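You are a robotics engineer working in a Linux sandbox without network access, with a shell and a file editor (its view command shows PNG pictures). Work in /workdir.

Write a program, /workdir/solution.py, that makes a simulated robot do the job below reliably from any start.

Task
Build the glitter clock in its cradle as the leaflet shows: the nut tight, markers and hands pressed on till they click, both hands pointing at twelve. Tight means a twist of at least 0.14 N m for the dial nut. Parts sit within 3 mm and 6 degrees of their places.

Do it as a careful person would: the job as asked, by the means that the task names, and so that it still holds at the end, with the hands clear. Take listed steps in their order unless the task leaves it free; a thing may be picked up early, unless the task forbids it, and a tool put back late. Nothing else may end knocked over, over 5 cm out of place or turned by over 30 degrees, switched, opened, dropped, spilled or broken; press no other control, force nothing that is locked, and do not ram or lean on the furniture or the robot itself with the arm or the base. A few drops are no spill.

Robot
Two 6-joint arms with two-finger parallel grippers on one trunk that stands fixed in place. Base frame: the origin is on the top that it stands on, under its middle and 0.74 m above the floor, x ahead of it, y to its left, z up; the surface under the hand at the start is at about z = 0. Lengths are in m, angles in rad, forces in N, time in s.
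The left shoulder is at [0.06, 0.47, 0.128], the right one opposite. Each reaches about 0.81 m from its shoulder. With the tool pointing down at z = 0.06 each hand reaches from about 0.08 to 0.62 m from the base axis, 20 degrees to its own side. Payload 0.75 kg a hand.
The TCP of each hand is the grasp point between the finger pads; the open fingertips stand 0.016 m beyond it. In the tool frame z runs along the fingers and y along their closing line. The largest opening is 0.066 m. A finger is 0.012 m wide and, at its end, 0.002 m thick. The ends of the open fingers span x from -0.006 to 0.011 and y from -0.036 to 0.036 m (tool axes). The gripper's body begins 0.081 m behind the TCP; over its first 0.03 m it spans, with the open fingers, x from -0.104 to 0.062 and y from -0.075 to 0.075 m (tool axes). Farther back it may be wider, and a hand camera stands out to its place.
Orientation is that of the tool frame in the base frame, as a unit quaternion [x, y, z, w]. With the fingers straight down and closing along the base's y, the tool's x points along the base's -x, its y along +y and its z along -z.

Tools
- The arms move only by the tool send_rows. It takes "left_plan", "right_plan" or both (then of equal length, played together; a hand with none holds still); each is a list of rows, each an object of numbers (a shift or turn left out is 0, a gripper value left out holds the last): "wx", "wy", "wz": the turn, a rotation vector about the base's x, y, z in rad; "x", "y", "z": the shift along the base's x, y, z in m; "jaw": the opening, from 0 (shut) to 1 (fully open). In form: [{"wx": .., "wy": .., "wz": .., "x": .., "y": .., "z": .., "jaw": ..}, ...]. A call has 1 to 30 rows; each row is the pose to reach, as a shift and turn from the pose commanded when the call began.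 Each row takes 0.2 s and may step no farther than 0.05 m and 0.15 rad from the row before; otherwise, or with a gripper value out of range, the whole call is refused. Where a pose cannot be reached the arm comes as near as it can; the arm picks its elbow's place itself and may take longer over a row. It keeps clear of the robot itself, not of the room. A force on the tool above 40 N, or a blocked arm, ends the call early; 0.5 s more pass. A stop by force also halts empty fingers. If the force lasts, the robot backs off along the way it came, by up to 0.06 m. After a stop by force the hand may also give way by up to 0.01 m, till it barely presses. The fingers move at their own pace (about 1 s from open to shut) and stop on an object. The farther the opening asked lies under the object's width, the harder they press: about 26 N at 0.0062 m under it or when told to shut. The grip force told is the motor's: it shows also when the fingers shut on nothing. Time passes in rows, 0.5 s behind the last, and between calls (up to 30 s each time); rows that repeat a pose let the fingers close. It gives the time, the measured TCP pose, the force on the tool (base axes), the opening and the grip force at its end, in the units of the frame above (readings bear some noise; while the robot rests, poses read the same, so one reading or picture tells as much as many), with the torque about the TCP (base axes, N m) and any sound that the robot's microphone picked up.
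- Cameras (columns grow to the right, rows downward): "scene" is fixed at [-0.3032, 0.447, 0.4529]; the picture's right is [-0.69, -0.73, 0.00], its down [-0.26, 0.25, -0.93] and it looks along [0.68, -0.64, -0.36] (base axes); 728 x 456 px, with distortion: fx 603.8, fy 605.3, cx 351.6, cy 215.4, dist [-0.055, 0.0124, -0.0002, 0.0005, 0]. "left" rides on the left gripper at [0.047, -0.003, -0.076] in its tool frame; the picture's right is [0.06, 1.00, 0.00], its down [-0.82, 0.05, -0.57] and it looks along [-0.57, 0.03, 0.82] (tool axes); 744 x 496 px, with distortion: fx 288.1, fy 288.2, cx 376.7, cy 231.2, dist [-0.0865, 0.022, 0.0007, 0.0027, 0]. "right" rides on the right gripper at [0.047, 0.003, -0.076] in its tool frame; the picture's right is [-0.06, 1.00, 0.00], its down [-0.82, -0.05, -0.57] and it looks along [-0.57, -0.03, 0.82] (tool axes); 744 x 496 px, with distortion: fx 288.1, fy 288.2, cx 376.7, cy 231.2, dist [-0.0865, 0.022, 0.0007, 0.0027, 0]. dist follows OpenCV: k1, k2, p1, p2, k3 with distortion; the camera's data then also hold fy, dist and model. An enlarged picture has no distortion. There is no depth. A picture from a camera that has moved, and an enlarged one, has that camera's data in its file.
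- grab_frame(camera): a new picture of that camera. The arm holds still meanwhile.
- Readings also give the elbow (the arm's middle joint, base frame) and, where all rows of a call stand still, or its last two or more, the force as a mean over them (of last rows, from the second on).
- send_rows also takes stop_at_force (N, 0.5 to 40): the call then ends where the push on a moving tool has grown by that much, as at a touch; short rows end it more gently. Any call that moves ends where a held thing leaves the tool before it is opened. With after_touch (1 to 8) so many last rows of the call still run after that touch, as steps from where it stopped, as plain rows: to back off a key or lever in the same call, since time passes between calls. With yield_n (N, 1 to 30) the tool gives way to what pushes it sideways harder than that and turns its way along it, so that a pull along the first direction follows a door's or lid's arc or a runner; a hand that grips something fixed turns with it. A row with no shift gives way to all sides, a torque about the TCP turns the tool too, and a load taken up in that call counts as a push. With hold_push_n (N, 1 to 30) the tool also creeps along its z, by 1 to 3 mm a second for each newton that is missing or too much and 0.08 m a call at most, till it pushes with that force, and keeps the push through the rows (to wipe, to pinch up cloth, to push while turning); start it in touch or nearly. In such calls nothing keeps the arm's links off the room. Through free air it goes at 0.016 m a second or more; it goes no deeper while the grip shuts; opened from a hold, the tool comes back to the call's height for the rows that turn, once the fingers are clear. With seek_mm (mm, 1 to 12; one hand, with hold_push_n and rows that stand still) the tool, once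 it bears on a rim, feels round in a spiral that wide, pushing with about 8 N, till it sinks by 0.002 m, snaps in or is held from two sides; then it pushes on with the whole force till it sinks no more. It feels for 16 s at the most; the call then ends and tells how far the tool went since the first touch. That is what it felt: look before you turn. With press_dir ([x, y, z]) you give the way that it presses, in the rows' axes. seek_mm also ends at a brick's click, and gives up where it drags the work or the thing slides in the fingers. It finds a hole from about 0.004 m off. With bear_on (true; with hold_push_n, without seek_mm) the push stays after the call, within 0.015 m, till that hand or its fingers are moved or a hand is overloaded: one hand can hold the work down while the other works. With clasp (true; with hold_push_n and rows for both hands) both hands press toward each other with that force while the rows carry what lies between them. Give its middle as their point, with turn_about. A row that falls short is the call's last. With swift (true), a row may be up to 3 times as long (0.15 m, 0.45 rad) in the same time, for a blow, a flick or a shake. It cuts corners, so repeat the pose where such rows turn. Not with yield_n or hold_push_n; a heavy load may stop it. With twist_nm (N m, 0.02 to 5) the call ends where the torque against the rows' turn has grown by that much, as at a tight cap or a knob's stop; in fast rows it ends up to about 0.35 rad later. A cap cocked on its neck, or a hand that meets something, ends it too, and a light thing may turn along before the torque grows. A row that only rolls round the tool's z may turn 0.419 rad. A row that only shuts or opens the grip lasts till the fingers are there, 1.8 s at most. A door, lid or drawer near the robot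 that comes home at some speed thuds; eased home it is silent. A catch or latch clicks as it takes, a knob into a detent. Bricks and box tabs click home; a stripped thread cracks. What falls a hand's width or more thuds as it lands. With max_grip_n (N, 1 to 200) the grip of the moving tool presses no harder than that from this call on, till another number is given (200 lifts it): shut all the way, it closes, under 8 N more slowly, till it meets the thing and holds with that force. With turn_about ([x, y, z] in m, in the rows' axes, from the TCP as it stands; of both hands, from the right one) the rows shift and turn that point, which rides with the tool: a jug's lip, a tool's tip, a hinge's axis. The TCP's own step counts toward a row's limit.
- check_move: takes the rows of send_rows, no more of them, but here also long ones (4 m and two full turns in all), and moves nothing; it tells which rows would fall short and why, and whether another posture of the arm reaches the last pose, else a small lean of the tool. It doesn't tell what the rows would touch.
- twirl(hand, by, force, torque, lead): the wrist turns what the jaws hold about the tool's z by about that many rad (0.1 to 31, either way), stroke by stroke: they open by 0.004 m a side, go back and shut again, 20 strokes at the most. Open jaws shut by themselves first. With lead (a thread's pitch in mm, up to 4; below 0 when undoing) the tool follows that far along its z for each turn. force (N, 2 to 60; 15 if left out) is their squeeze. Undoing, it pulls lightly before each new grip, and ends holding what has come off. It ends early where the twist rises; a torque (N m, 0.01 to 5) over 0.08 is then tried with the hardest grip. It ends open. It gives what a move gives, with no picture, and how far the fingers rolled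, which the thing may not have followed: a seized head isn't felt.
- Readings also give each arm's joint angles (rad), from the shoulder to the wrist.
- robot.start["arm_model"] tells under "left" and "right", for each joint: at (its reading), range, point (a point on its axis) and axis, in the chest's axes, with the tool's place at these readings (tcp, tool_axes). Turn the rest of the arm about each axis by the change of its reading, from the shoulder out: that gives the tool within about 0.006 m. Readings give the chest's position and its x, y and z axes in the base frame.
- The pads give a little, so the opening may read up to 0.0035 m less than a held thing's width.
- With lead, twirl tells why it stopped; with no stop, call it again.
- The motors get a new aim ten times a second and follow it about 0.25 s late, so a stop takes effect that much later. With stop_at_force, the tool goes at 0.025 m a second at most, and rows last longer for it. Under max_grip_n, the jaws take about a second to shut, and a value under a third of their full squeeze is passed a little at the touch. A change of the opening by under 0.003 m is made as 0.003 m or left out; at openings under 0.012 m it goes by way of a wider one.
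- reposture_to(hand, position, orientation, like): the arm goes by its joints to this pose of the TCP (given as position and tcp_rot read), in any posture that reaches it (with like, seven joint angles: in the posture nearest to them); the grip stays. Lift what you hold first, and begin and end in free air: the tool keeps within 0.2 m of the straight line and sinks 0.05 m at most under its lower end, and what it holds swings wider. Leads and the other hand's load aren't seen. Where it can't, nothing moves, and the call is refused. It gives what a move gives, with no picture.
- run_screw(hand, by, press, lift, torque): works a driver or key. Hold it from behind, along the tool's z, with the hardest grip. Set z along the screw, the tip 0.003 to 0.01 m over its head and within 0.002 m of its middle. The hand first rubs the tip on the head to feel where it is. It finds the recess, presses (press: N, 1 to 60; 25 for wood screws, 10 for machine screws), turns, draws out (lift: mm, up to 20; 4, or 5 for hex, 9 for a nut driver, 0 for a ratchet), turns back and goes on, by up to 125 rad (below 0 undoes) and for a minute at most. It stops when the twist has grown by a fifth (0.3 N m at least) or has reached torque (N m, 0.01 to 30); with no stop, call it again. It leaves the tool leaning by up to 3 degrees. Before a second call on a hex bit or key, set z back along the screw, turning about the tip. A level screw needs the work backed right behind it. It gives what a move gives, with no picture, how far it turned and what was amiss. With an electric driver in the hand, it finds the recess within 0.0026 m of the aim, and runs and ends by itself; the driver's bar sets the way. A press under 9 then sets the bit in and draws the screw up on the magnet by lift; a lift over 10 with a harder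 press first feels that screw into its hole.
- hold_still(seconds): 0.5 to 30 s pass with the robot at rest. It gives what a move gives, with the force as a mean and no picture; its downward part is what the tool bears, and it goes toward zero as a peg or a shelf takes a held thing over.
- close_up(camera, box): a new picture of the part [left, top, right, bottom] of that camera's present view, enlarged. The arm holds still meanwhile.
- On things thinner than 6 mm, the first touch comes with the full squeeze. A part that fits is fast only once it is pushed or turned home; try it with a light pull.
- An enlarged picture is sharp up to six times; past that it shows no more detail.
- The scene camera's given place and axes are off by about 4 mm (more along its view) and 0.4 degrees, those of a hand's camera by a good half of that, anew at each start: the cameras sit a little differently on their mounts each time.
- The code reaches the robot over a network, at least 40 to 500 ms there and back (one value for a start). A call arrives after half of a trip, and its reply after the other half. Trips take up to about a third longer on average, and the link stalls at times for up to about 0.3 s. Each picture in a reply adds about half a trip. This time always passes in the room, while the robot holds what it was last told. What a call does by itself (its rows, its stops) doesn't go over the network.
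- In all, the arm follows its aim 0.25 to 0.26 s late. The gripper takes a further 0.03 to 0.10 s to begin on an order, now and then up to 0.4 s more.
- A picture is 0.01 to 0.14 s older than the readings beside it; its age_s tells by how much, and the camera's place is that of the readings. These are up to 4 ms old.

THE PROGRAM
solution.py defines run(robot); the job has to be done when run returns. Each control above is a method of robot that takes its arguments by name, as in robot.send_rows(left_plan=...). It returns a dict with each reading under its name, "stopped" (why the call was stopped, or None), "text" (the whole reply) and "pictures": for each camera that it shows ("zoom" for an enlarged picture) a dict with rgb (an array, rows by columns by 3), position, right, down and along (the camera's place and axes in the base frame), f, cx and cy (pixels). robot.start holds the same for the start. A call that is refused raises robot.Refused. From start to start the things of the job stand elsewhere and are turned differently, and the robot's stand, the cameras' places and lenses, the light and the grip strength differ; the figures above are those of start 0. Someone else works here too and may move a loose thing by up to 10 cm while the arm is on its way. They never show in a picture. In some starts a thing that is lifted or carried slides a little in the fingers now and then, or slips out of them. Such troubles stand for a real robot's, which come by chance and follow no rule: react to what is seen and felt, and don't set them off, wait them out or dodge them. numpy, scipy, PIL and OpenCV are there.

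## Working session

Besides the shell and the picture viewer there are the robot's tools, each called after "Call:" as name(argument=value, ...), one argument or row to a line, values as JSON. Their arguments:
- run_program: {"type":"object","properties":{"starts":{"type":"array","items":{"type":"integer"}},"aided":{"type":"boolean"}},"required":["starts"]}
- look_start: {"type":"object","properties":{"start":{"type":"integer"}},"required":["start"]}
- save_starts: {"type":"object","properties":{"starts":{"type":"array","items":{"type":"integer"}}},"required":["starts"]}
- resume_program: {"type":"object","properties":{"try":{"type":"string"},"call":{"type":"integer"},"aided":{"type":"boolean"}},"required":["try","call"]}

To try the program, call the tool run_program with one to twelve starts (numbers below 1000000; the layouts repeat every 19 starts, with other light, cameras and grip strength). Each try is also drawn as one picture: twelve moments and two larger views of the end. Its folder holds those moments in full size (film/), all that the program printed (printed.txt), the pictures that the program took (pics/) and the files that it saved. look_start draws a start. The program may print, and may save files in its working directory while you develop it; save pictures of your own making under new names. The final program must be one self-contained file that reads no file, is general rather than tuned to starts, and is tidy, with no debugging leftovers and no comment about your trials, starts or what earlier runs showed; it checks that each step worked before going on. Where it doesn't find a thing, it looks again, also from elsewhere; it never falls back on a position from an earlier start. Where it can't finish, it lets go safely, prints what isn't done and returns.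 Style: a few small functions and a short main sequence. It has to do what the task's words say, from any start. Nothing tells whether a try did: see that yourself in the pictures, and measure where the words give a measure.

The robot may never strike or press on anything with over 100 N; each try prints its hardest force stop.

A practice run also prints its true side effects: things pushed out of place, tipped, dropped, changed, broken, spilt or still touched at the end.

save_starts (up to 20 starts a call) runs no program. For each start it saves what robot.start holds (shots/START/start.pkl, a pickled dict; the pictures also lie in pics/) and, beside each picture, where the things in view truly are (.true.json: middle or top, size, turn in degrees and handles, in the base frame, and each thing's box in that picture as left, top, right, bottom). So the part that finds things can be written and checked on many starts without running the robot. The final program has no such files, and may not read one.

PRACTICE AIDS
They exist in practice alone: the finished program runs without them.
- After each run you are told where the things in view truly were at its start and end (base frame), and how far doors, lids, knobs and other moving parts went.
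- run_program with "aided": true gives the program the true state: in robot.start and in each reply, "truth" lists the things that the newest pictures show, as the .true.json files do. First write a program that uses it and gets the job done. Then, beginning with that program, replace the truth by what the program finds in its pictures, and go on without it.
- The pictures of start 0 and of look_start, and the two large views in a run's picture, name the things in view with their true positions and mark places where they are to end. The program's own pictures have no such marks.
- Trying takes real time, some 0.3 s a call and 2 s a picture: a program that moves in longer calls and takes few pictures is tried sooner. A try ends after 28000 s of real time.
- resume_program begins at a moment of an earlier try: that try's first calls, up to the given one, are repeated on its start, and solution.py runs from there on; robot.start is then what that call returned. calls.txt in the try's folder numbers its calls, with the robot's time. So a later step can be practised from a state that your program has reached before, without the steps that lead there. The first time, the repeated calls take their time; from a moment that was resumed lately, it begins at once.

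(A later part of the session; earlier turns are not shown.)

```bash
cd /workdir/dev/src; cat g_skills.py
```

```text
from f_parts import *  # DEV


# ---------------------------------------------------------------- taking and putting down

# How each part is held, in mm: where the fingertips go, its width there, and the opening to come with.
GRIPS = {MOVEMENT: ((0, 0, 10), 56, 66), SHAFT: ((0, 0, 24), 8, 66), DIAL: ((76.15, 0, 5), 8.5, 17.5),
         NUT: ((0, 2.8, 2), 21.8, 33), LARGE: ((0, 0, 7.5), 15.8, 27), SMALL: ((0, 0, 7.5), 12.6, 24),
         HOUR_HAND: ((0, 0, 2), 15.8, 27), MINUTE_HAND: ((0, 0, 2), 15.8, 27)}


def hover(shape):
    """How far over its grip the fingers are well clear of a part."""
    return max(np.vstack(shape.bulk)[:, 2].max() - GRIPS[shape.kind][0][2] * MM, 0.008) + 0.02


def grasps(shape, pitches):
    """Tool poses for gripping a part, in the frame of its kind, and what each one costs."""
    point, pitches = np.array(GRIPS[shape.kind][0]) * MM, np.array(pitches) * DEG
    if shape in LYING:
        leans, sunk = np.array([-40, -27, -14, 0, 10, 20, 27, 34, 40, 46]) * DEG, turns(2) @ pose((0, 0, -2 * MM))
        by_its_sides = spin(0, -leans)[:, None] @ sunk @ downward(np.pi / 2)
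        by_its_ends = spin(1, pitches[::2])[:, None] @ sunk @ downward(0)
        tools = inv(shape.laying) @ pose((0, 0, shape.radius)) @ np.vstack([by_its_sides, by_its_ends])
        costs = np.r_[np.minimum(((leans - 35 * DEG) / (20 * DEG)) ** 2, 3), 7 + pitches[::2] ** 2]
        return tools.reshape(-1, 4, 4), np.repeat(costs, 2)
    yaws = np.arange(0, 360, 90 if shape is DIAL else 180 if shape is MOVEMENT else 15) * DEG
    yaws = yaws[np.abs(np.sin(yaws)) < 0.6] if shape in HANDS else yaws
    pitched = downward(-np.pi / 2, pitches) @ pose(np.outer(pitches, (-7 * MM, 0, 0)))
    tools = spin(2, yaws)[:, None, None] @ pose(point) @ turns(1 + (shape is DIAL))[:, None] @ pitched
    costs = (pitches / (15 * DEG)) ** 2 + (shape in HANDS) * 4 * np.sin(yaws)[:, None, None] ** 2
    return tools.reshape(-1, 4, 4), np.broadcast_to(costs, tools.shape[:3]).ravel()


Plan = collections.namedtuple("Plan", "cost grasp goal")


def plan(arm, thing, goals, goal_costs=0.0, pitches=(0,), handle=None):
    """The best grasp of a thing together with the best of its goal poses for that grasp, or None."""
    def awkwardness(tools):
        return sum(arm.awkwardness(raised(tools, height), GRIPS[thing.shape.kind][2] * MM, [thing])
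                   for height in (0, 6 * MM, hover(thing.shape)))

    tools, costs = grasps(handle or thing.shape, pitches)
    costs, best = costs + awkwardness(thing.pose @ thing.shape.laying @ tools), Plan(np.inf, None, None)
    for index in costs.argsort()[:14]:
        if costs[index] < best.cost and len(goals):
            totals = costs[index] + goal_costs + awkwardness(goals @ tools[index])
            if totals.min() < best.cost:
                best = Plan(totals.min(), tools[index], goals[totals.argmin()])
    log("  plan", thing.shape.name, arm.side, np.round(best.cost, 1), np.round(costs.min(), 1))  # DEV
    return best if np.isfinite(best.cost) else None


def check_grip(arm):
    load = arm.load
    if arm.width < arm.held_width / 2:
        arm.load, load.pose = None, levelled(load.pose, 0)
        raise Trouble(f"the {load.shape.name} has slipped out of the fingers")


def look_at_load(arm):
    """Measure how the load sits in the fingers."""
    check_grip(arm)
    load = arm.load
    picture = arm.picture(load.middle, load.shape.size.max() / 2 + 0.008, of_load=True)
    slack = (3, 1, 3, 6, 6, 6) if load.shape is DIAL else (2, 0.4, 1.2, 1.5, 4, 3)
    fit = Fit([picture], load.shape, load.pose, slack, (4, 2.5, 1.5, 1, 0.7), pivot=inv(arm.hold))
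    log("   hold", np.round(to_vector(inv(arm.tool) @ fit.pose @ inv(arm.hold)) * 1e3, 1), round(fit.match, 2), arm.width)  # DEV
    load.pose, arm.hold = fit.pose, inv(arm.tool) @ fit.pose


def grab(arm, thing, grasp):
    """Go over a thing, look once more where it is, and grip it."""
    shape = thing.shape
    _, width, opening = GRIPS[SHAFT if shape is MOVEMENT and grasp[2, 3] > shape.height else shape.kind]
    grasp, thing.sure = shape.laying @ grasp, False
    arm.travel(raised(thing.pose @ grasp, hover(shape)), opening * MM)
    picture = arm.picture(thing.middle, shape.size.max() / 2 + 0.012)
    fit = Fit([picture], shape, thing.pose, (3, 3, 0.7, 1, 1, 5), (4, 2.5, 1.5, 1))
    log("   hover", np.round(difference(fit.pose, thing.pose) * 1e3, 1), round(fit.match, 2))  # DEV
    if fit.match < 0.3:
        raise Trouble(f"the {shape.name} is no longer where it was")
    thing.pose = fit.pose
    tool = thing.pose @ grasp
    for _ in range(3):
        arm.glide(raised(tool, 0.013))
        arm.settle(raised(tool, 0.013), MM)
        arm.glide(tool, step=0.005)
        log("   down", np.round(difference(arm.tool, tool) * 1e3, 1))  # DEV
        if (arm.tool - tool)[2, 3] < 5 * MM:
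            arm.settle(tool, MM, 2)
            break
    arm.grip(0)
    log("   gripped", arm.width, np.round(difference(arm.tool, tool) * 1e3, 1))  # DEV
    if abs(arm.width / MM - width) > 4:
        arm.grip(opening * MM)
        raise Trouble(f"the fingers did not get hold of the {shape.name}")
    centring = pose((0, (inv(grasp) - inv(arm.tool) @ thing.pose)[1, 3], 0))
    arm.hold, arm.held_width = centring @ inv(arm.tool) @ thing.pose @ shape.laying, arm.width
    arm.load, thing.shape = thing, shape.kind


def take(arm, thing, grasp):
    grab(arm, thing, grasp)
    arm.glide(raised(arm.tool, 0.03), step=0.006)
    look_at_load(arm)


def let_go(arm):
    thing, arm.load = arm.load, None
    arm.grip(GRIPS[thing.shape][2] * MM)
    arm.glide(raised(arm.tool, hover(thing.shape)), step=0.006)


def carry(arm, goal, height):
    arm.travel(raised(goal, height) @ inv(arm.hold), step=0.025)
    check_grip(arm)


def set_down(arm, grasp, goal):
    """Put the load down, with the hand turned as planned even if the load has shifted in it."""
    thing, tool = arm.load, goal @ grasp
    arm.travel(raised(tool, 0.025), step=0.025)
    look_at_load(arm)
    tool[:3, 3] += (goal - tool @ arm.hold)[:3, 3]
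    arm.settle(raised(tool, 0.006), 2 * MM, 3)
    if arm.lower(tool) > 7 * MM:
        raise Trouble(f"something is in the way of the {thing.shape.name}")
    let_go(arm)
    middle = thing.middle * (1, 1, 0)
    thing.pose = goal if thing.shape is DIAL else pose(middle) @ spin(2, heading(goal)) @ pose(-thing.shape.middle * (1, 1, 0))


def free_places(arm, builder, thing, shape):
    """Poses on the bare table, handy for the builder, in which the arm might put a thing down, and their costs."""
    clearance = 0.035 + max(shape.size[:2]) / 2
    spots = GROUND[::4, ::4].reshape(-1, 3)
    spots = spots[(spots[:, 0] > 0.07) & (norm(spots - builder.shoulder, axis=1) < 0.58)]
    spots = spots[arm.scene.gap(spots[:, None] + (0, 0, clearance), [thing]) > clearance - MM / 10]
    reach, own_reach = (norm((spots - each.shoulder)[:, :2], axis=1) for each in (builder, arm))
    upright = pose(spots + (0, 0, 0.01)) @ downward(builder.bearing(spots.T))
    costs = (np.min([builder.awkwardness(upright @ turn, 0.035, [thing]) for turn in turns(4)], 0, initial=np.inf)
             + ((reach - 0.42) / 0.12) ** 2 + 30 * np.maximum(own_reach - 0.55, 0) + 4 * norm(spots - thing.place, axis=1)
             + CHANCE.random(len(spots)))
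    best = [index for index in costs.argsort()[:24:2] if np.isfinite(costs[index])]
    tilts = np.array([0, 8, 15] if thing.shape in LYING and shape not in LYING else [0]) * DEG
    attitudes = (turns(18)[:, None] @ spin(0, -tilts) @ shape.laying).reshape(-1, 4, 4)
    points = moved(attitudes, np.vstack(shape.kind.solids))
    attitudes[:, :3, 3] -= np.c_[(points.max(1) + points.min(1))[:, :2] / 2, points[..., 2].min(1)]
    lengthwise = (spots[best] - builder.shoulder)[:, :2] / reach[best, None] @ attitudes[:, :2, 2].T
    costs = costs[best, None] + np.resize((tilts / (10 * DEG)) ** 2, len(attitudes)) + 3 * lengthwise ** 2
    return (pose(spots[best])[:, None] @ attitudes).reshape(-1, 4, 4), costs.ravel()


# ---------------------------------------------------------------- joining parts

def sight(arm, base, point, radius):
    """Settle from one picture, past the load, just where a part of the clock is."""
    fit = Fit([arm.picture(point, radius)], base.shape, base.pose, (4, 4, 1, 0.3, 0.3, 3), (6, 2.5, 1), 300)
    log("   sight", np.round(difference(fit.pose, base.pose) * 1e3, 1), round(fit.match, 2), round(fit.support))  # DEV
    if fit.match < 0.25:
        base.sure = False
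        raise Trouble(f"the {base.shape.name} is no longer where it was")
    arm.scene.move(base, fit.pose)


def aim(arm, base, seat, heights):
    """Hold the load right over its seat on the base, by looking at both from ever lower heights."""
    for height in heights:
        arm.settle(raised(base.pose @ seat, height) @ inv(arm.hold), MM, 3)
        look_at_load(arm)
        sight(arm, base, (base.pose @ seat)[:3, 3], 0.1 if base.shape is CRADLE else 0.05)


def tip_in(arm, goal):
    """Put the movement into its pocket corner first, and slide it against the walls there as it comes level."""
    aside, heights, tilts = np.array([(2, 14, 5), (2, 11, 5), (2, 8.5, 5), (2, 6.2, 5), (2, 6.2, 5), (0, 6.2, 5), (-1.5, 6.2, 5),
                                      (-1.5, 5, 4), (-1.7, 3.5, 2.7), (-2, 2, 1.3), (-2, 0.5, 0), (-2, -1, 0)]).T
    tools = goal @ from_vector(np.c_[aside * MM, aside * MM, heights * MM, tilts * DEG, -tilts * DEG, 0 * tilts]) @ inv(arm.hold)
    arm.settle(tools[0])
    arm.feel(tools[1:])
    log("   tipped", np.round(difference(arm.tool @ arm.hold, goal) * 1e3, 1), arm.force)  # DEV


def twist(arm):
    """The torque with which the wrist turns clockwise, from its reading and from how far it trails its aim."""
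    return (arm.reply[arm.side + "_torque"][2] + 11.5 * (arm.aimed - arm.joints)[5] - 0.02) / 2


def tighten(arm, dial):
    """Run the nut down its thread in long strokes of the wrist, and finish with short ones till the fingers slip."""
    opening, turned, snug, peaks = GRIPS[NUT][2] * MM, 0, False, []
    tools = turns(72) @ pose((0, TIP[0], FACE + 6 * MM)) @ downward(-np.pi / 2)
    angles = arm.joints_for(dial.pose @ tools)[:, 5]
    clock = [thing for thing in arm.scene.things if thing.fitted]
    free = np.isfinite(arm.awkwardness(dial.pose @ tools, opening, clock, least=0.01)) & (abs(angles) < 2.3)
    spans = [np.min(angles[~free & (angles > angle)], initial=2.3) - angle - 0.1 for angle in angles] * free
    tool, span = tools[spans.argmax()], spans.max()
    if span < 0.8:
        raise Trouble("there is no room to turn the nut")
    arm.anchor()
    arm.travel(raised(dial.pose @ tool, 0.03), opening)
    for _ in range(int(60 / span) + 10):
        sight(arm, dial, dial.middle, 0.05)
        arm.settle(raised(dial.pose @ tool, -min(turned / 12, 2.5) * MM), 0.6 * MM if snug else MM)
        start, peak = arm.joints[5], 0
        arm.grip(0)
        if abs(arm.width / MM - GRIPS[NUT][1] + 1) > 2.5:
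            arm.grip(opening)
            raise Trouble("the nut is not on its thread")
        if snug:
            arm.push(3, 6)
            for _ in range(7):
                arm.roll(0.15, 0.1)
                peak = max(peak, twist(arm))
                log("    twist", round(twist(arm), 2), arm.width)  # DEV
                if peak > 0.27 or peak > 0.17 and twist(arm) < peak - 0.06:
                    break
            arm.push(-6)
            snug = peak > 0.14
            peaks += [peak] * int(snug)
        else:
            snug = arm.roll(span, 0.38 if turned < 28 else 0.15, twist_nm=0.12)
        turned += arm.joints[5] - start
        log("   stroke", round(turned, 1), round(peak, 2), np.round((inv(dial.pose) @ arm.tool @ pose(-TIP * (1, 0, 0)))[:3, 3] * 1e3, 1))  # DEV
        arm.grip(opening)
        if snug and not peak:
            arm.anchor()
        arm.roll(start - arm.joints[5])
        if sum(peak > 0.22 for peak in peaks) >= 2 or len(peaks) >= 4:
            break
    arm.glide(raised(arm.tool, 0.03))
    if max(peaks, default=0) < 0.19:
        raise Trouble("the nut does not get tight")


# Heights over the dial's underside, in mm: of the rim that a part has to get past, and of where it comes to rest.
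SEATS = {NUT: (29.8, 14.5), LARGE: (10, 5), SMALL: (10, 5), HOUR_HAND: (29.8, 21), MINUTE_HAND: (35.8, 30)}


def insert(arm, dial, seat, tries):
    """Line the load up with its seat, a little aside after failed tries, and lower it; tells how far past the rim."""
    depth = np.subtract(*SEATS[arm.load.shape]) * MM
    arm.glide(raised(dial.pose @ seat, depth + 8 * MM) @ inv(arm.hold), step=0.005)
    aim(arm, dial, seat, [depth + 8 * MM])
    aside = (tries > 1) * 0.7 * MM * np.array([np.cos(2.4 * tries), np.sin(2.4 * tries), 0])
    tool = pose(aside) @ dial.pose @ seat @ inv(arm.hold)
    arm.settle(raised(tool, depth + 2 * MM), 0.45 * MM, 8)
    return depth - arm.lower(raised(tool, max(depth - 8 * MM, 0) if arm.load.shape in HANDS else 0))


def press_from_above(arm, dial, part, force):
    """Press on a part that stands loose in its seat, with the fingertips together or, for a hand, astride the pin."""
    sight(arm, dial, part.middle, 0.05)
    tool = pose(part.place + (0, 0, part.shape.height), arm.tool[:3, :3])
    arm.glide(raised(tool, 0.012), opening=7 * MM if part.shape in HANDS else 0, rest=8)
    arm.settle(raised(tool, 4 * MM), 0.6 * MM, 6)
    arm.lower(tool)
    arm.press(force)
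    arm.glide(raised(tool, 0.02), step=0.005)


def click_in(arm, dial, seat):
    """Press the load into its seat on the dial till it clicks, and let it go."""
    part, (rim, rest), arm.snapped = arm.load, SEATS[arm.load.shape], False
    carry(arm, dial.pose @ seat, (rim - rest + 25) * MM)
    aim(arm, dial, seat, [(rim - rest + 20) * MM])
    for tries in range(10):
        depth = insert(arm, dial, seat, tries)
        if depth > 0.7 * MM or tries:
            arm.press(min(27 + 2 * tries, 33))
            look_at_load(arm)
            depth = rim * MM - (part.place - dial.place)[2]
        log("   pressed", tries, round(depth * 1e3, 1), arm.snapped)  # DEV
        if arm.snapped or depth > (4.5 * MM if part.shape in HANDS else np.clip(arm.hold[2, 3] - 2.5 * MM, MM, 2 * MM)):
            break
    else:
        raise Trouble(f"the {part.shape.name} does not go in")
    let_go(arm)
    part.pose, part.fitted = dial.pose @ seat, True
    for force in (29, 34, 38):
        if not arm.snapped:
            press_from_above(arm, dial, part, force)
    if not arm.snapped:
        part.fitted = False
        raise Trouble(f"the {part.shape.name} has not clicked")
```

```bash
cd /workdir/dev/src; cat h_job.py; cat ../full_stub.py ../h.py
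```

```text
from g_skills import *  # DEV


# ---------------------------------------------------------------- fetching parts with both arms

PITCHES = range(-40, 41, 10)


def work_with(arm):
    """Get the other arm out of the way; the helping arm is calibrated on the tray when it is first needed."""
    park(arm.partner)
    if not arm.calibrated:
        arm.errors, tray = 0 * arm.errors, copy.copy(arm.scene.the(TRAY))
        look_round(arm)
        calibrate(arm, tray)
        offset = (arm.scene.the(TRAY).place - tray.place)[:2]
        log("  offset", offset * 1e3)  # DEV
        arm.errors[:2] += offset * (norm(offset) < 0.035)


def best_move(arm, builder, thing):
    """The best plan for putting a part where the builder can take it well; if need be, it stays on its side."""
    plans = []
    for shape in [thing.shape.kind] + [thing.shape] * (thing.shape in LYING):
        goals, costs = free_places(arm, builder, thing, shape)
        costs = costs + 6 * (shape in LYING) + 3 * (arm is not builder)
        plans.append(plan(arm, thing, goals, costs, PITCHES, SHAFT if shape is MOVEMENT else None))
    return min(filter(None, plans), key=lambda move: move.cost, default=None)


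def bring_nearer(builder, thing):
    """Move a part with the arm that can do so more easily."""
    arm, move, other = builder, best_move(builder, builder, thing), best_move(builder.partner, builder, thing)
    if other and not (move and move.cost < other.cost):
        arm = builder.partner
        work_with(arm)
        (measure if thing.shape in BIG else examine)(arm, thing)
        move, thing.sure = thing.sure and thing.shape.kind in GRIPS and best_move(arm, builder, thing), False
    if move:
        take(arm, thing, move.grasp)
        return set_down(arm, move.grasp, move.goal)
    thing.setbacks += 1
    if thing.setbacks > 2:
        raise Trouble(f"the {thing.shape.name} cannot be gripped")


def fetch(arm, kind, base, seats):
    """Take a part of this kind in a grasp that suits one of its seats on the base; tells which."""
    for _ in range(8):
        work_with(arm)
        thing = locate(arm, kind) if kind in BIG else find(arm, kind)
        if thing is None:
            raise Trouble(f"no {kind.name} is to be seen")
        move = thing.shape not in LYING and plan(arm, thing, base.pose @ seats, pitches=(-10, 0, 10))
        if move:
            take(arm, thing, move.grasp)
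            return inv(base.pose) @ move.goal
        bring_nearer(arm, thing)
    raise Trouble(f"the {kind.name} cannot be brought within reach")


# ---------------------------------------------------------------- the steps of the leaflet

POCKET_FLOOR, DIAL_SEAT = 29.3 * MM, 12.7 * MM


def survey(arm):
    """Find the things on the table, and calibrate the arm on the dial."""
    def discover(shape, level):
        fit = spot_best(scene, pictures, shape, level)
        if fit is None:
            raise Trouble(f"the {shape.name} is not to be seen")
        log("  discovered", shape.name, to_vector(fit.pose) * 1e3, round(fit.match, 2))  # DEV
        scene.things.append(Thing(shape, levelled(fit.pose, level)))
        return scene.things[-1]

    scene, arm.errors, arm.calibrated, DIAL.pattern = arm.scene, 0 * arm.errors, False, None
    scene.things.clear()
    park(arm.partner)
    pictures = look_round(arm)
    dial = discover(DIAL, STAND.height)
    scene.chart(pictures, dial)
    learn_dial(arm, dial, calibrate(arm, dial))
    pictures = [arm.develop(picture.data) for picture in pictures]
    scene.chart(pictures, dial)
    for shape in (CRADLE, MOVEMENT, TRAY):
        discover(shape, 0)
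    for picture in pictures:
        notice(scene, picture)


def inspect(arm, thing):
    """The pose that a part which was just put down truly has."""
    pictures = []
    for yaw in (-55 * DEG, 55 * DEG):
        look_at(arm, thing.middle, thing.shape.radius + 0.12, yaw, 30)
        pictures.append(arm.picture(thing.middle + (0, 0, thing.shape.height), thing.shape.radius + 0.01))
    fit = Fit(pictures, thing.shape, thing.pose, (3, 3, 3, 5, 5, 5), (6, 4, 2, 1, 0.5))
    log("  inspected", thing.shape.name, np.round(difference(fit.pose, thing.pose) * 1e3, 1), round(fit.match, 2))  # DEV
    thing.pose, thing.sure = fit.pose, fit.match > 0.25
    return fit.pose


def is_at(thing, frame, shift, turn):
    miss = difference(thing.pose, frame)
    log("  is_at", thing.shape.name, np.round(miss * 1e3, 1))  # DEV
    return thing.sure and norm(miss[:2]) < shift and abs(miss[2]) < 2.5 * MM and norm(miss[3:]) < turn


def fit_movement(arm):
    cradle, movement = locate(arm, CRADLE), arm.scene.the(MOVEMENT)
    seat = fetch(arm, MOVEMENT, cradle, pose([(0, 0, POCKET_FLOOR)]))
    carry(arm, cradle.pose @ seat, 0.04)
    aim(arm, cradle, seat, (0.03, 0.012))
    tip_in(arm, cradle.pose @ seat)
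    let_go(arm)
    inspect(arm, movement)
    if not is_at(movement, cradle.pose @ seat, 8 * MM, 4 * DEG):
        raise Trouble("the movement does not lie in its pocket")
    cradle.pose, movement.pose = levelled(movement.pose, 0), levelled(movement.pose, POCKET_FLOOR)
    cradle.fitted = movement.fitted = True


def glimpse(arm, movement):
    """Hold the dial beside the movement, to see past it where that is."""
    aside = pose(-1.45 * inv(arm.hold)[:3, 3] * (1, 1, 0))
    tools = raised(movement.pose, DIAL_SEAT + 0.05) @ turns(12) @ aside @ inv(arm.hold)
    costs = arm.awkwardness(tools, arm.width) + wrapped(np.arange(12) * np.pi / 6) ** 2
    if np.isfinite(costs.min()):
        arm.travel(tools[costs.argmin()], step=0.025)
        look_at_load(arm)
        sight(arm, movement, movement.middle, 0.05)


def fit_dial(arm):
    scene = arm.scene
    movement, dial = locate(arm, MOVEMENT), locate(arm, DIAL)
    if dial.place[2] > 0.03 and norm(dial.place - movement.place) > 0.1:
        scene.stand.pose = levelled(dial.pose, 0)
    seat = fetch(arm, DIAL, movement, pose([(0, 0, DIAL_SEAT)]))
    glimpse(arm, movement)
    goal = movement.pose @ seat
    carry(arm, goal, 0.05)
    for _ in range(3):
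        for height in (0.04, 0.033, 0.025):
            look_at_load(arm)
            arm.settle(raised(goal, height) @ inv(arm.hold), 0.6 * MM, 6)
        if arm.lower(goal @ inv(arm.hold)) < 4 * MM:
            break
    let_go(arm)
    inspect(arm, dial)
    if not is_at(dial, goal, 4 * MM, 4 * DEG):
        raise Trouble("the dial does not lie on the movement")
    dial.pose, dial.fitted = levelled(dial.pose, POCKET_FLOOR + DIAL_SEAT), True
    for thing in (movement, scene.the(CRADLE)):
        thing.pose[:2, 3] = dial.place[:2]


def start_nut(arm):
    dial, (rim, rest) = locate(arm, DIAL), SEATS[NUT]
    seat = fetch(arm, NUT, dial, pose((0, 0, rest * MM)) @ turns(24))
    nut = arm.load
    carry(arm, dial.pose @ seat, (rim - rest + 25) * MM)
    aim(arm, dial, seat, [(rim - rest + 20) * MM])
    if not any(insert(arm, dial, seat, tries) > (rim - rest - 3) * MM for tries in range(6)):
        raise Trouble("the nut does not go down the shaft")
    let_go(arm)
    nut.pose, nut.fitted = raised(dial.pose, FACE), True


def tighten_nut(arm):
    tighten(arm, locate(arm, DIAL))


def fit_marker(arm, hour):
    dial, kind = locate(arm, DIAL), SMALL if hour % 3 else LARGE
    click_in(arm, dial, fetch(arm, kind, dial, pose(MM * np.r_[socket_place(hour), SEATS[kind][1]]) @ turns(24)))


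def fit_hand(arm, kind):
    dial = locate(arm, DIAL)
    click_in(arm, dial, fetch(arm, kind, dial, pose([(0, 0, SEATS[kind][1] * MM)])))


def point_at_twelve(arm, kind):
    """Measure where a hand points, and turn it by its hub if that is not twelve."""
    dial, hand = locate(arm, DIAL), arm.scene.the(kind)
    for _ in range(3):
        goal = raised(dial.pose, SEATS[kind][1] * MM)
        inspect(arm, hand)
        error = heading(inv(goal) @ hand.pose)
        log("  pointing", round(error / DEG, 1), np.round(difference(hand.pose, goal) * 1e3, 1))  # DEV
        if hand.sure and abs(error) < 3 * DEG:
            return
        hand.pose = goal @ spin(2, error * hand.sure)
        move = hand.sure and plan(arm, hand, goal[None])
        if move:
            grab(arm, hand, move.grasp)
            arm.roll(error, 0.03)
            let_go(arm)
    raise Trouble(f"the {kind.name} does not point at twelve")


STEPS = [("finding the parts", survey), ("the movement", fit_movement), ("the dial", fit_dial),
         ("putting on the nut", start_nut), ("tightening the nut", tighten_nut),
         *[(f"the marker at {hour}", fit_marker, hour) for hour in (12, 3, 6, 9, 1, 2, 4, 5, 7, 8, 10, 11)],
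         ("the hour hand", fit_hand, HOUR_HAND), ("the hour hand's direction", point_at_twelve, HOUR_HAND),
         ("the minute hand", fit_hand, MINUTE_HAND), ("the minute hand's direction", point_at_twelve, MINUTE_HAND)]


# ---------------------------------------------------------------- the main sequence

def recover(builder, thorough):
    """Lift the hands, look at the table afresh, and put down what is held."""
    for arm in (builder, builder.partner):
        if arm.tool[2, 3] < 0.12:
            lifted = pose(np.outer((0.04, 0.03, 0.02, 0.01, 0), (0, 0, 1))) @ arm.tool
            arm.glide(lifted[arm.gap(arm.joints_for(lifted), arm.width).argmax()], step=0.006)
    if builder.scene.the(TRAY) is None:
        return
    arm = builder.partner if builder.partner.load else builder
    work_with(arm)
    search(arm)
    if arm.load:
        check_grip(arm)
        goals, costs = free_places(arm, builder, arm.load, arm.load.shape)
        if arm.load.shape is DIAL:
            goals, costs = raised(arm.scene.stand.pose, STAND.height)[None], 0
        costs = costs + arm.awkwardness(raised(goals, 8 * MM) @ inv(arm.hold), GRIPS[arm.load.shape][2] * MM)
        set_down(arm, inv(arm.hold), goals[costs.argmin()])
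    elif thorough:
        work_with(builder.partner)
        search(builder.partner)
    work_with(builder)


def attempt(builder, name, step, *details):
    """Carry out a step, starting it afresh after trouble; tells whether it is done."""
    for count in range(6):
        try:
            if count:
                recover(builder, count % 3 == 2)
            log("STEP", name, count, "t", builder.robot.t, "call", builder.robot.n)  # DEV
            step(builder, *details)
            return True
        except (Trouble, ValueError, cv2.error, builder.robot.Refused) as trouble:
            print(f"Trouble with {name}: {trouble}")
            isinstance(trouble, Trouble) or log(__import__("traceback").format_exc())  # DEV
            log("TROUBLE", name, trouble)  # DEV
    return False


def run(robot):
    scene = Scene()
    builder, helper = Arm(robot, "right", scene), Arm(robot, "left", scene)
    builder.partner, helper.partner = helper, builder
    for index, step in enumerate(STEPS):
        if not attempt(builder, *step):
            print("Not done:", ", ".join(name for name, *_ in STEPS[index:]))
            break
    park(builder)
import sys; sys.path.insert(0,'/workdir/dev')
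from x2 import *
cv2.setNumThreads(1); LIMIT[:]=2600,4000; quiet('settle')
def run(robot):
    robot,st,R,L=begin(robot); go(robot,st,R)
"""dev harness: logging, call counting, checkpoints"""
import os; os.environ["OMP_NUM_THREADS"]=os.environ["OPENBLAS_NUM_THREADS"]="1"
import sys,builtins,pickle,copyreg,glob,os,time
sys.path.insert(0,'/workdir/dev/src')
import numpy as np
np.set_printoptions(precision=4,suppress=True,linewidth=170)
_f=[None]
def log(*a):
    if _f[0] is None: _f[0]=open('log.txt','a')
    print(*a,file=_f[0],flush=True)
builtins.log=log
import b_vision
def _shape(name):
    for m in list(sys.modules.values()):
        if getattr(m,'__file__',None) and '/dev/src/' in m.__file__:
            for v in list(vars(m).values())+b_vision.LYING:
                if isinstance(v,b_vision.Shape) and v.name==name: return v
    raise KeyError(name)
def _new(d):
    s=b_vision.Shape.__new__(b_vision.Shape); s.__dict__.update(d); s.kind=s; return s
copyreg.pickle(b_vision.Shape,lambda s:(_new,({k:v for k,v in vars(s).items() if k!='kind'},)) if s.name=='unknown' else (_shape,(s.name,)))
def _robot(): return CUR[0]
CUR=[None]; LIMIT=[2200,3000]
class Counted:
    def __init__(s,r): s.r=r; s.start=r.start; s.Refused=r.Refused; s.n=0; s.t=r.start['t']; s.truth={}; s.last=r.start; CUR[0]=s; s.t0=time.time(); s.k=0
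    def __reduce__(s): return (_robot,())
    def __getattr__(s,name):
        def f(**k):
            s.k+=1
            if s.k>LIMIT[0] or time.time()-s.t0>LIMIT[1]: log('WATCHDOG',s.k,time.time()-s.t0); raise SystemExit
            out=getattr(s.r,name)(**k); s.n+=1
            if out.get('truth'): s.truth=out['truth']
            if 't' in out and 'right_position' in out: s.t=out['t']; s.last=out
            if out.get('stopped') or 'sound' in out.get('text','') or 'hear' in out.get('text',''): log(f'  [{s.n} {name}]',out.get('stopped'),[l for l in out['text'].split('\n') if 'sound' in l or 'hear' in l])
            if 'out of reach' in out.get('text',''): log(f'  [{s.n} {name}] REACH',[l[-130:] for l in out['text'].split('\n') if 'out of reach' in l])
            return out
        return f
def checkpoint(robot,name,state):
    r=robot.hold_still(seconds=0.5); key=np.r_[r['t']/100,r['right_position'],r['left_position']]
    fn=f"/workdir/dev/cp/{os.path.basename(os.getcwd())}_{name}"
    np.save(fn+'.npy',key); pickle.dump((name,robot.n,robot.start,b_vision.DIAL.pattern,state),open(fn+'.pkl','wb'))
    log('CHECKPOINT',name,'call',robot.n,'t',r['t'])
def restore(robot):
    r=robot.start; key=np.r_[r['t']/100,r['right_position'],r['left_position']]
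    fn=min(glob.glob('/workdir/dev/cp/*.npy'),key=lambda f:np.abs(np.load(f)-key).sum()); 
    name,robot.n,robot.start,b_vision.DIAL.pattern,state=pickle.load(open(fn[:-4]+'.pkl','rb'))
    log('RESTORED',fn,np.abs(np.load(fn)-key).sum()); return name,state,r
_k=[0]
def log_picture(arm,data):
    _k[0]+=1; log(f'  pic {_k[0]} call {arm.robot.n} t {arm.robot.t}')
    with open('meta.pkl','ab') as f: pickle.dump(dict(k=_k[0],side=arm.side,opening=arm.width,errors=arm.errors,tint=arm.tint,mount=arm.mount,data={k:v for k,v in data.items() if k!='rgb'},truth=arm.robot.truth,things=[(t.shape.name,t.pose) for t in arm.scene.things],pattern=b_vision.DIAL.pattern if _k[0]%50==1 else None),f)
builtins.log_picture=log_picture

def log_move(arm,start,postures,lead):
    with open('moves.pkl','ab') as f: pickle.dump(dict(side=arm.side,start=start,postures=postures,lead=lead,end=arm.joints,load=arm.load and arm.load.name,n=arm.robot.n),f)
builtins.log_move=log_move
```

```bash
cd /workdir/dev/src; cat b_vision.py
```

```text
from a_geom import *  # DEV


# ---------------------------------------------------------------- pictures and colours

def camera_pose(data):
    axes = np.array([data["right"], data["down"], data["along"]]).T
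    return pose(data["position"], Rotation.from_matrix(axes).as_matrix())


def ramp(value, low, high):
    return np.clip((value - low) / (high - low), 0, 1)


# How much a colour looks like a material. Its arguments are logarithms, all zero for the bare table.
def green(red, blue, light):
    return ramp(-red, 0.12, 0.28) * ramp(blue, 0.5, 0.3) * ramp(light, -1.5, -1.1)


def brown(red, blue, light):
    return ramp(red, 0.1, 0.24) * ramp(red + 0.3 * blue, 0.0, 0.1) * ramp(blue, 0.1, -0.05)


def gold(red, blue, light):
    return ramp(blue, -0.2, -0.5) * ramp(red + 0.3 * blue, 0.1, 0.0)


def black(red, blue, light):
    return ramp(light - 2.5 * np.clip(blue, 0, 0.2), -0.65, -1.15) * ramp(blue, -0.5, -0.25)


def pale(red, blue, light):
    return ramp(blue + 0.4 * red, 0.04, 0.12) * ramp(blue, 0.9, 0.7) * ramp(light, -1.5, -1.1)


def navy(red, blue, light):
    return ramp(blue, 0.6, 0.8)


def plain(red, blue, light):
    return ramp(light, -1.0, -0.6) * ramp(abs(red), 0.2, 0.14) * ramp(blue, -0.25, -0.15) * ramp(blue, 0.6, 0.4)


def paleness(red, blue, light):
    return np.clip(blue + 0.4 * red, -0.05, 0.15)


class Picture:
    """A picture with its camera's true pose and the colour that the table has in that camera."""

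    def __init__(self, data, camera, tint=(1, 1, 1), fingers=()):
        self.rgb = cv2.GaussianBlur(data["rgb"].astype(np.float32), (0, 0), 0.8)
        self.size = np.array(self.rgb.shape[1::-1])
        self.focal = np.array([data["f"], data.get("fy", data["f"])])
        self.centre = np.array([data["cx"], data["cy"]])
        self.lens = np.array(data.get("dist", np.zeros(5)), float)
        self.camera = camera
        self.white = np.array(tint) * np.percentile(self.rgb[::8, ::8, 1], 80)
        self.clear = ~self.covered_by(fingers)

    def covered_by(self, solids):
        mask = np.zeros(self.rgb.shape[:2], np.uint8)
        for solid in solids:
            ahead = solid[(solid - self.camera[:3, 3]) @ self.camera[:3, 2] > 0.005]
            if len(ahead) > 2:
                cv2.fillConvexPoly(mask, cv2.convexHull(self.project(ahead).astype(np.int32)), 1)
        return mask > 0

    def hide(self, solids, in_front=()):
        """Leave out these convex solids and what lies behind them."""
        self.clear = self.clear & (self.covered_by(in_front) | ~self.covered_by(solids))

    def project(self, points):
        local = (points - self.camera[:3, 3]) @ self.camera[:3, :3]
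        flat = local[..., :2] / np.maximum(local[..., 2:], 0.005)
        square = np.minimum((flat ** 2).sum(-1, keepdims=True), 4)
        k1, k2, p1, p2 = self.lens[:4]
        skew = np.array([p2, p1])
        bent = flat * (1 + square * (k1 + square * k2) + 2 * (flat @ skew)[..., None]) + square * skew
        return bent * self.focal + self.centre

    def on_level(self, pixels, height):
        """Where the rays of these pixels meet a level plane."""
        matrix = np.array([[self.focal[0], 0, self.centre[0]], [0, self.focal[1], self.centre[1]], [0, 0, 1]])
        flat = cv2.undistortPoints(np.array(pixels, float).reshape(-1, 1, 2), matrix, self.lens)[:, 0]
        rays = np.c_[flat, np.ones(len(flat))] @ self.camera[:3, :3].T
        return self.camera[:3, 3] + rays * (height - self.camera[2, 3]) / np.minimum(rays[:, 2:], -0.01)

    def sample(self, pixels):
        return cv2.remap(self.rgb, pixels.astype(np.float32), None, cv2.INTER_LINEAR)

    def shows(self, pixels):
        """Which pixels lie in the picture, clear of the fingers."""
        spots = np.clip(pixels, 0, self.size - 1)
        return (spots == pixels).all(-1) & self.clear[spots[..., 1].astype(int), spots[..., 0].astype(int)]

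    def likeness(self, material, rgb=None):
        logs = np.log(((self.rgb if rgb is None else rgb) + 3) / (self.white + 3).astype(np.float32))
        return material(logs[..., 0] - logs[..., 1], logs[..., 2] - logs[..., 1], logs[..., 1])

    def pixels_per_metre(self, point):
        return self.focal[0] / max((point - self.camera[:3, 3]) @ self.camera[:3, 2], 0.01)


# ---------------------------------------------------------------- shapes of the parts (sizes in mm)

def lathe(*profile, at=(0, 0), sides=32):
    """Points of a round solid from (radius, height) pairs."""
    angles = np.arange(sides) * 2 * np.pi / sides
    return MM * np.array([(at[0] + radius * np.cos(a), at[1] + radius * np.sin(a), z)
                          for radius, z in profile for a in angles])


def slab(width, length, corner, heights, at=(0, 0)):
    """Points of a plate with round corners."""
    points = lathe(*[(corner, z) for z in heights])
    outward = np.sign(np.round(points[:, :2], 9) + 1e-12 * points[:, 1::-1])
    points[:, :2] += MM * (outward * (width / 2 - corner, length / 2 - corner) + at)
    return points


class Shape:
    """A part: convex solids that make its outline, closed lines marked on its top, and pieces of another colour.

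    A part in another attitude is a shape of its own, which knows its `kind` and how that is laid in it.
    """

    def __init__(self, name, material, solids, marks=(), extras=(), kind=None, laying=pose()):
        self.name, self.material, self.solids, self.marks = name, material, solids, marks
        self.extras, self.kind, self.laying, self.pattern = extras, kind or self, laying, None
        self.bulk = [solid for piece in (self, *extras) for solid in piece.solids]
        points = np.vstack(solids)
        self.radius, self.height = norm(points[:, :2], axis=1).max(), points[:, 2].max()
        self.middle, self.size = (points.max(0) + points.min(0)) / 2, np.ptp(points, axis=0)
        self.blocks = []
        for solid in self.bulk:
            middle, half = (solid.max(0) + solid.min(0))[:2] / 2, np.ptp(solid, axis=0)[:2] / 2
            corner = min((half.sum() - np.abs(solid[:, :2] - middle).sum(1).max()) / (2 - 2 ** 0.5), *half)
            self.blocks.append((middle, half - corner, corner, solid[:, 2].max()))

    def distance(self, points):
        """How far points in the shape's own frame are from it and from all that lies under it."""
        gaps = []
        for middle, core, corner, top in self.blocks:
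            beside = norm(np.maximum(np.abs(points[..., :2] - middle) - core, 0), axis=-1) - corner
            gaps.append(outside(beside, points[..., 2] - top))
        return np.min(gaps, 0)


def outside(beside, above):
    return np.where((beside > 0) & (above > 0), np.hypot(beside, above), np.maximum(beside, above))


def marker(radius, height):
    return [lathe((radius - 0.85, 0), (radius, 0.85), (radius, height - 2.2), (radius - 1.05, height - 0.6),
                  (radius - 3.2, height))]


def on_its_side(shape):
    """The shape of a marker that lies with its top toward y."""
    laying = pose((0, -shape.height / 2, shape.radius)) @ spin(0, -np.pi / 2)
    return Shape("lying " + shape.name, shape.material, [moved(laying, shape.solids[0])], kind=shape, laying=laying)


def clock_hand(*blade):
    corners = [(side * x, y, z) for x, y in blade for side in (-1, 1) for z in (0, 3.8)]
    return [lathe((7.9, 0), (7.9, 8.3)), MM * np.array(corners)]


def socket_place(hour):
    return 66 * np.array([np.sin(hour * np.pi / 6), np.cos(hour * np.pi / 6)])


TRAY = Shape("tray", green, [slab(130, 175, 7, (6.9, 7))])
CRADLE = Shape("cradle", brown, [slab(140, 140, 9, (0, 13.7)), slab(73, 83, 3, (13, 35), at=(0, 5))]
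               + [lathe((6.8, 13), (6.8, 42), at=at) for at in itertools.product((-50, 50), repeat=2)])
SHAFT = Shape("shaft", gold, [lathe((4, 16), (4, 33.3), (3.3, 34)), lathe((1.5, 42.5), (1.5, 48), (1, 48.5))])
MOVEMENT = Shape("movement", black, [slab(56, 56, 3, (0, 16)), slab(18, 20, 3, (0, 16), at=(0, 28))], extras=[SHAFT])
DIAL = Shape("dial", pale, [lathe((80, 1.5), (79.8, 9.6), sides=120)],
             [lathe((7.13 if hour % 3 else 8.7, 10), at=socket_place(hour)) for hour in range(12)])
NUMERAL = slab(26, 20, 2, (10,), at=(0, 46))
NUT = Shape("nut", gold, [lathe((10.9, 0), (10.9, 8.8))])
LARGE = Shape("large marker", gold, marker(7.9, 16))
SMALL = Shape("small marker", black, marker(6.3, 15.8))
POCKETED = Shape("small marker in a pocket", black, [*SMALL.solids, lathe((7.5, 2.9), (7.5, 3))], kind=SMALL)
HOUR_HAND = Shape("hour hand", black, clock_hand((3.5, 5), (4.35, 23.7), (0.8, 35.85)))
MINUTE_HAND = Shape("minute hand", gold, clock_hand((3.4, 5), (4.25, 42.1), (0.8, 54.1)))
ROUND, HANDS, LYING = [NUT, LARGE, SMALL], [HOUR_HAND, MINUTE_HAND], [on_its_side(LARGE), on_its_side(SMALL)]


# ---------------------------------------------------------------- fitting a shape to its edges

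def contour(picture, shape, frame, count):
    """Points on the shape's outline and marks, their outward normals in the picture, and which are marks."""
    pieces = list(shape.solids) + list(shape.marks)
    hulls = []
    for piece in pieces:
        pixels = picture.project(moved(frame, piece))
        order = cv2.convexHull(pixels.astype(np.float32), returnPoints=False)[:, 0]
        steps = np.roll(pixels[order], -1, 0) - pixels[order]
        lengths = norm(steps, axis=1) + 1e-9
        hulls.append((piece[order], pixels[order], steps[:, ::-1] * (1, -1) / lengths[:, None], lengths))
    spacing = sum(hull[3].sum() for hull in hulls) / count
    found = []
    for index, (corners, _, normals, lengths) in enumerate(hulls):
        ends = np.r_[0, np.cumsum(lengths)]
        along = np.interp(np.arange(spacing / 2, ends[-1], spacing), ends, np.arange(len(ends)))
        edge = along.astype(int)
        points = corners[edge] + (np.roll(corners, -1, 0) - corners)[edge] * (along - edge)[:, None]
        keep, is_mark = np.ones(len(points), bool), index >= len(shape.solids)
        pixels = picture.project(moved(frame, points))
        for other, (_, outer, sides, _) in enumerate(hulls[:len(shape.solids)]):
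            if other != index and not is_mark:
                keep &= (pixels @ sides.T - (outer * sides).sum(1)).max(1) > 1.5
        found.append(np.c_[points, normals[edge], np.full(len(points), is_mark)][keep])
    found = np.vstack(found)
    return found[:, :3], found[:, 3:5], found[:, 5] > 0


def find_edges(picture, material, pixels, normals, is_mark, reach):
    """How far along each normal the material ends, how clearly, and whether that spot is in view."""
    stride = max(1.0, reach / 14)
    offsets = np.arange(-17, 18) * stride
    line = pixels[:, None] + offsets[:, None] * normals[:, None]
    across = stride * normals[:, None, ::-1] * (1, -1)
    colours = np.mean([picture.sample(line + side * across) for side in (-1.5, 0, 1.5)], 0)
    like, shown = picture.likeness(material, colours), picture.shows(line)
    step = norm(colours[:, 4:-2] - colours[:, 2:-4], axis=2) / picture.white[1]
    lit = ramp(colours[:, 6:, 1] / picture.white[1], 0.15, 0.3)
    ending = np.where(is_mark[:, None], 0.5, np.clip(like[:, :-6] - like[:, 6:], 0, 1)) * lit
    score = step * ending * shown[:, 6:] * shown[:, :-6] * ramp(np.abs(offsets[3:-3]), 1.5 * reach + 1, reach / 3)
    best = score.argmax(1)[:, None]
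    near = np.clip(best + np.arange(-2, 3), 0, score.shape[1] - 1)
    peak = np.take_along_axis(step, near, 1)
    peak = np.maximum(peak - peak.max(1, keepdims=True) / 2, 0) + 1e-9
    shift = (offsets[3:-3][near] * peak).sum(1) / peak.sum(1)
    return shift, ramp(score.max(1), 0.01, 0.08), shown[:, 14] & shown[:, 20]


FACE = 10 * MM
PATTERN_STEP, PATCH = 0.3 * MM, 14


def pattern_in(picture, frame, margin=0):
    """The fine glitter pattern on the dial's face as this picture shows it; NaN where it is hidden."""
    axis = np.arange(-270 - margin, 271 + margin) * PATTERN_STEP
    face = np.stack([*np.meshgrid(axis[::10], axis[::10]), np.full((len(axis[::10]),) * 2, FACE)], -1)
    index = np.stack(np.meshgrid(*[np.arange(len(axis), dtype=np.float32) / 10] * 2), -1)
    pixels = cv2.remap(picture.project(moved(frame, face)).astype(np.float32), index, None, cv2.INTER_LINEAR)
    grey = np.log(picture.sample(pixels).mean(2) + 10)
    detail = np.clip(cv2.GaussianBlur(grey, (0, 0), 0.8) - cv2.GaussianBlur(grey, (0, 0), 5), -0.15, 0.15)
    return np.where(picture.shows(pixels), detail, np.nan)


def find_patches(picture, pattern, frame, reach):
    """Points of the dial's face, the points where their patches of pattern seem to be, and how sure that is."""
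    span = int(reach / PATTERN_STEP) + 2
    margin = 10 * (span // 10 + 1)
    seen, found = pattern_in(picture, frame, margin), []
    for row, column in itertools.product(range(PATCH + 14, 520, 22), repeat=2):
        point = (np.array([column, row]) - 270) * PATTERN_STEP
        patch = pattern[row - PATCH:row + PATCH + 1, column - PATCH:column + PATCH + 1]
        if np.isnan(patch).any() or np.isnan(seen[row + margin, column + margin]):
            continue
        window = seen[row + margin - PATCH - span:row + margin + PATCH + span + 1,
                      column + margin - PATCH - span:column + margin + PATCH + span + 1]
        score = cv2.matchTemplate(np.nan_to_num(window), patch, cv2.TM_CCOEFF_NORMED)
        i, j = np.add(np.unravel_index(score[1:-1, 1:-1].argmax(), (2 * span - 1,) * 2), 1)
        sides = np.array([[score[i, j - 1], score[i - 1, j]], [score[i, j + 1], score[i + 1, j]]])
        fraction = np.clip((sides[1] - sides[0]) / np.maximum(4 * score[i, j] - 2 * sides.sum(0), 1e-6), -1, 1)
        shifted = point + (np.array([j, i]) - span + fraction) * PATTERN_STEP
        found.append([*point, FACE, *shifted, FACE, ramp(score[i, j], 0.4, 0.65)])
    found = np.reshape(found, (-1, 7))
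    return found[:, :3], found[:, 3:6], found[:, 6]


class Fit:
    """A shape's pose fitted to pictures, searching ever less far (`reaches`, mm) round its edges or pattern.

    `slack` tells how far (mm, degrees) the shape may plausibly be from the guess, along the axes of `pivot`,
    a frame fixed to the shape.
    """

    def __init__(self, pictures, shape, guess, slack, reaches, count=160, pivot=pose()):
        self.pictures, self.shape, self.pose, self.pivot = pictures, shape, guess, pivot
        spread = np.array(slack) * np.repeat([MM, DEG], 3)
        trust = 4 if shape.pattern is None else 1
        pieces = [(shape, count)] + [(extra, count / 3) for extra in shape.extras]
        for reach in np.array(reaches) * MM:
            rows = np.vstack([self.equations(picture, reach, *piece) for picture in pictures for piece in pieces])
            slopes, gaps, clarity, shown = rows[:, :6], rows[:, 6], rows[:, 7], rows[:, 8]
            drift, change = to_vector(inv(guess @ pivot) @ self.pose @ pivot), np.zeros(6)
            for tolerance in np.maximum(reach / np.array([1, 2, 3, 4, 6]), 0.12 * MM):
                weights = clarity / (1 + ((gaps - slopes @ change) / tolerance) ** 2) ** 2 / (trust * tolerance) ** 2
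                self.information = slopes.T * weights @ slopes
                change = np.linalg.solve(self.information + np.diag(spread ** -2.0),
                                         slopes.T * weights @ gaps - drift / spread ** 2)
            self.pose = self.changed(change)
        self.support = (clarity / (1 + ((gaps - slopes @ change) / (reach / 3)) ** 4)).sum()
        self.match = self.support / max(shown.sum(), count / 5)

    def changed(self, change):
        return self.pose @ self.pivot @ from_vector(change) @ inv(self.pivot)

    def equations(self, picture, reach, shape, count):
        scale = picture.pixels_per_metre(self.pose[:3, 3])
        if shape.pattern is None:
            points, normals, is_mark = contour(picture, shape, self.pose, count)
            pixels = picture.project(moved(self.pose, points))
            shift, clarity, shown = find_edges(picture, shape.material, pixels, normals, is_mark, reach * scale)
        else:
            points, found, clarity = find_patches(picture, shape.pattern, self.pose, reach)
            shift = (picture.project(moved(self.pose, found)) - picture.project(moved(self.pose, points))).ravel()
            normals = np.tile(np.eye(2), (len(points), 1))
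            points, clarity, shown = np.repeat(points, 2, 0), np.repeat(clarity, 2), np.ones(len(shift))
        nudged = picture.project(moved(self.changed(np.eye(7, 6) * 1e-6), points))
        slopes = ((nudged[:6] - nudged[6]) * normals).sum(2).T / 1e-6
        return np.c_[slopes / scale, shift / scale, clarity, shown]


def learn_pattern(pictures, frame):
    """The dial's pattern between its sockets, pooled from pictures of it in this pose."""
    views = np.ma.masked_invalid([pattern_in(picture, frame) for picture in pictures])
    pattern = np.ma.median(views, 0).filled(np.nan).astype(np.float32)
    x, y = np.meshgrid(*[np.arange(-270, 271) * PATTERN_STEP / MM] * 2)
    for middle, radius in [((0, 0), 5)] + [(socket_place(hour), 7) for hour in range(12)]:
        pattern[np.hypot(x - middle[0], y - middle[1]) < radius] = np.nan
    pattern[np.hypot(x, y) > 79] = np.nan
    return pattern


# ---------------------------------------------------------------- finding things in a wide picture

class Blob:
    """A patch of one material, measured on a level plane."""

    def __init__(self, picture, outline, height):
        self.edge = picture.on_level(outline, height)[:, :2].astype(np.float32)
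        middle, sides, angle = cv2.minAreaRect(self.edge)
        self.middle, self.width, self.length = np.array(middle), min(sides), max(sides)
        self.direction = (angle + 90 * (sides[1] > sides[0])) * DEG
        self.area = cv2.contourArea(self.edge)
        self.slant = np.arctan2(norm(self.middle - picture.camera[:2, 3]), picture.camera[2, 3] - height)
        self.whole = picture.shows(outline[:, None] + np.array([(3, 0), (-3, 0), (0, 3), (0, -3)])).all()


def blobs(picture, material, height, smallest, neck=1):
    """Patches of a material that are at least `smallest` across, parted where less than `neck` pixels join them."""
    mask = ((picture.likeness(material) > 0.5) & picture.clear).astype(np.uint8)
    cv2.drawContours(mask, cv2.findContours(mask, cv2.RETR_EXTERNAL, cv2.CHAIN_APPROX_NONE)[0], -1, 1, cv2.FILLED)
    mask = cv2.morphologyEx(mask, cv2.MORPH_OPEN, cv2.getStructuringElement(cv2.MORPH_ELLIPSE, (neck, neck)))
    outlines = cv2.findContours(mask, cv2.RETR_EXTERNAL, cv2.CHAIN_APPROX_NONE)[0]
    found = [Blob(picture, outline[:, 0], height) for outline in outlines if len(outline) > 16]
    return [blob for blob in found if blob.area > smallest ** 2 and blob.slant < 62 * DEG]


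def table_tint(pictures):
    """The commonest colour in the upper part of these raw pictures, with green as 1."""
    rgb = np.vstack([cv2.blur(data["rgb"].astype(np.float32), (3, 3))[:170:4, ::4].reshape(-1, 3)
                     for data in pictures]) + 3
    rgb = rgb[rgb[:, 1] > np.percentile(rgb[:, 1], 30)]
    chroma = np.log(rgb[:, ::2] / rgb[:, 1:2])
    counts, reds, blues = np.histogram2d(*chroma.T, bins=[np.arange(-0.3, 0.5, 0.02), np.arange(-0.7, 0.2, 0.02)])
    i, j = np.unravel_index(cv2.GaussianBlur(counts, (0, 0), 1).argmax(), counts.shape)
    red, blue = np.median(chroma[norm(chroma - (reds[i] + 0.01, blues[j] + 0.01), axis=1) < 0.06], 0)
    return np.exp([red, 0, blue])
```

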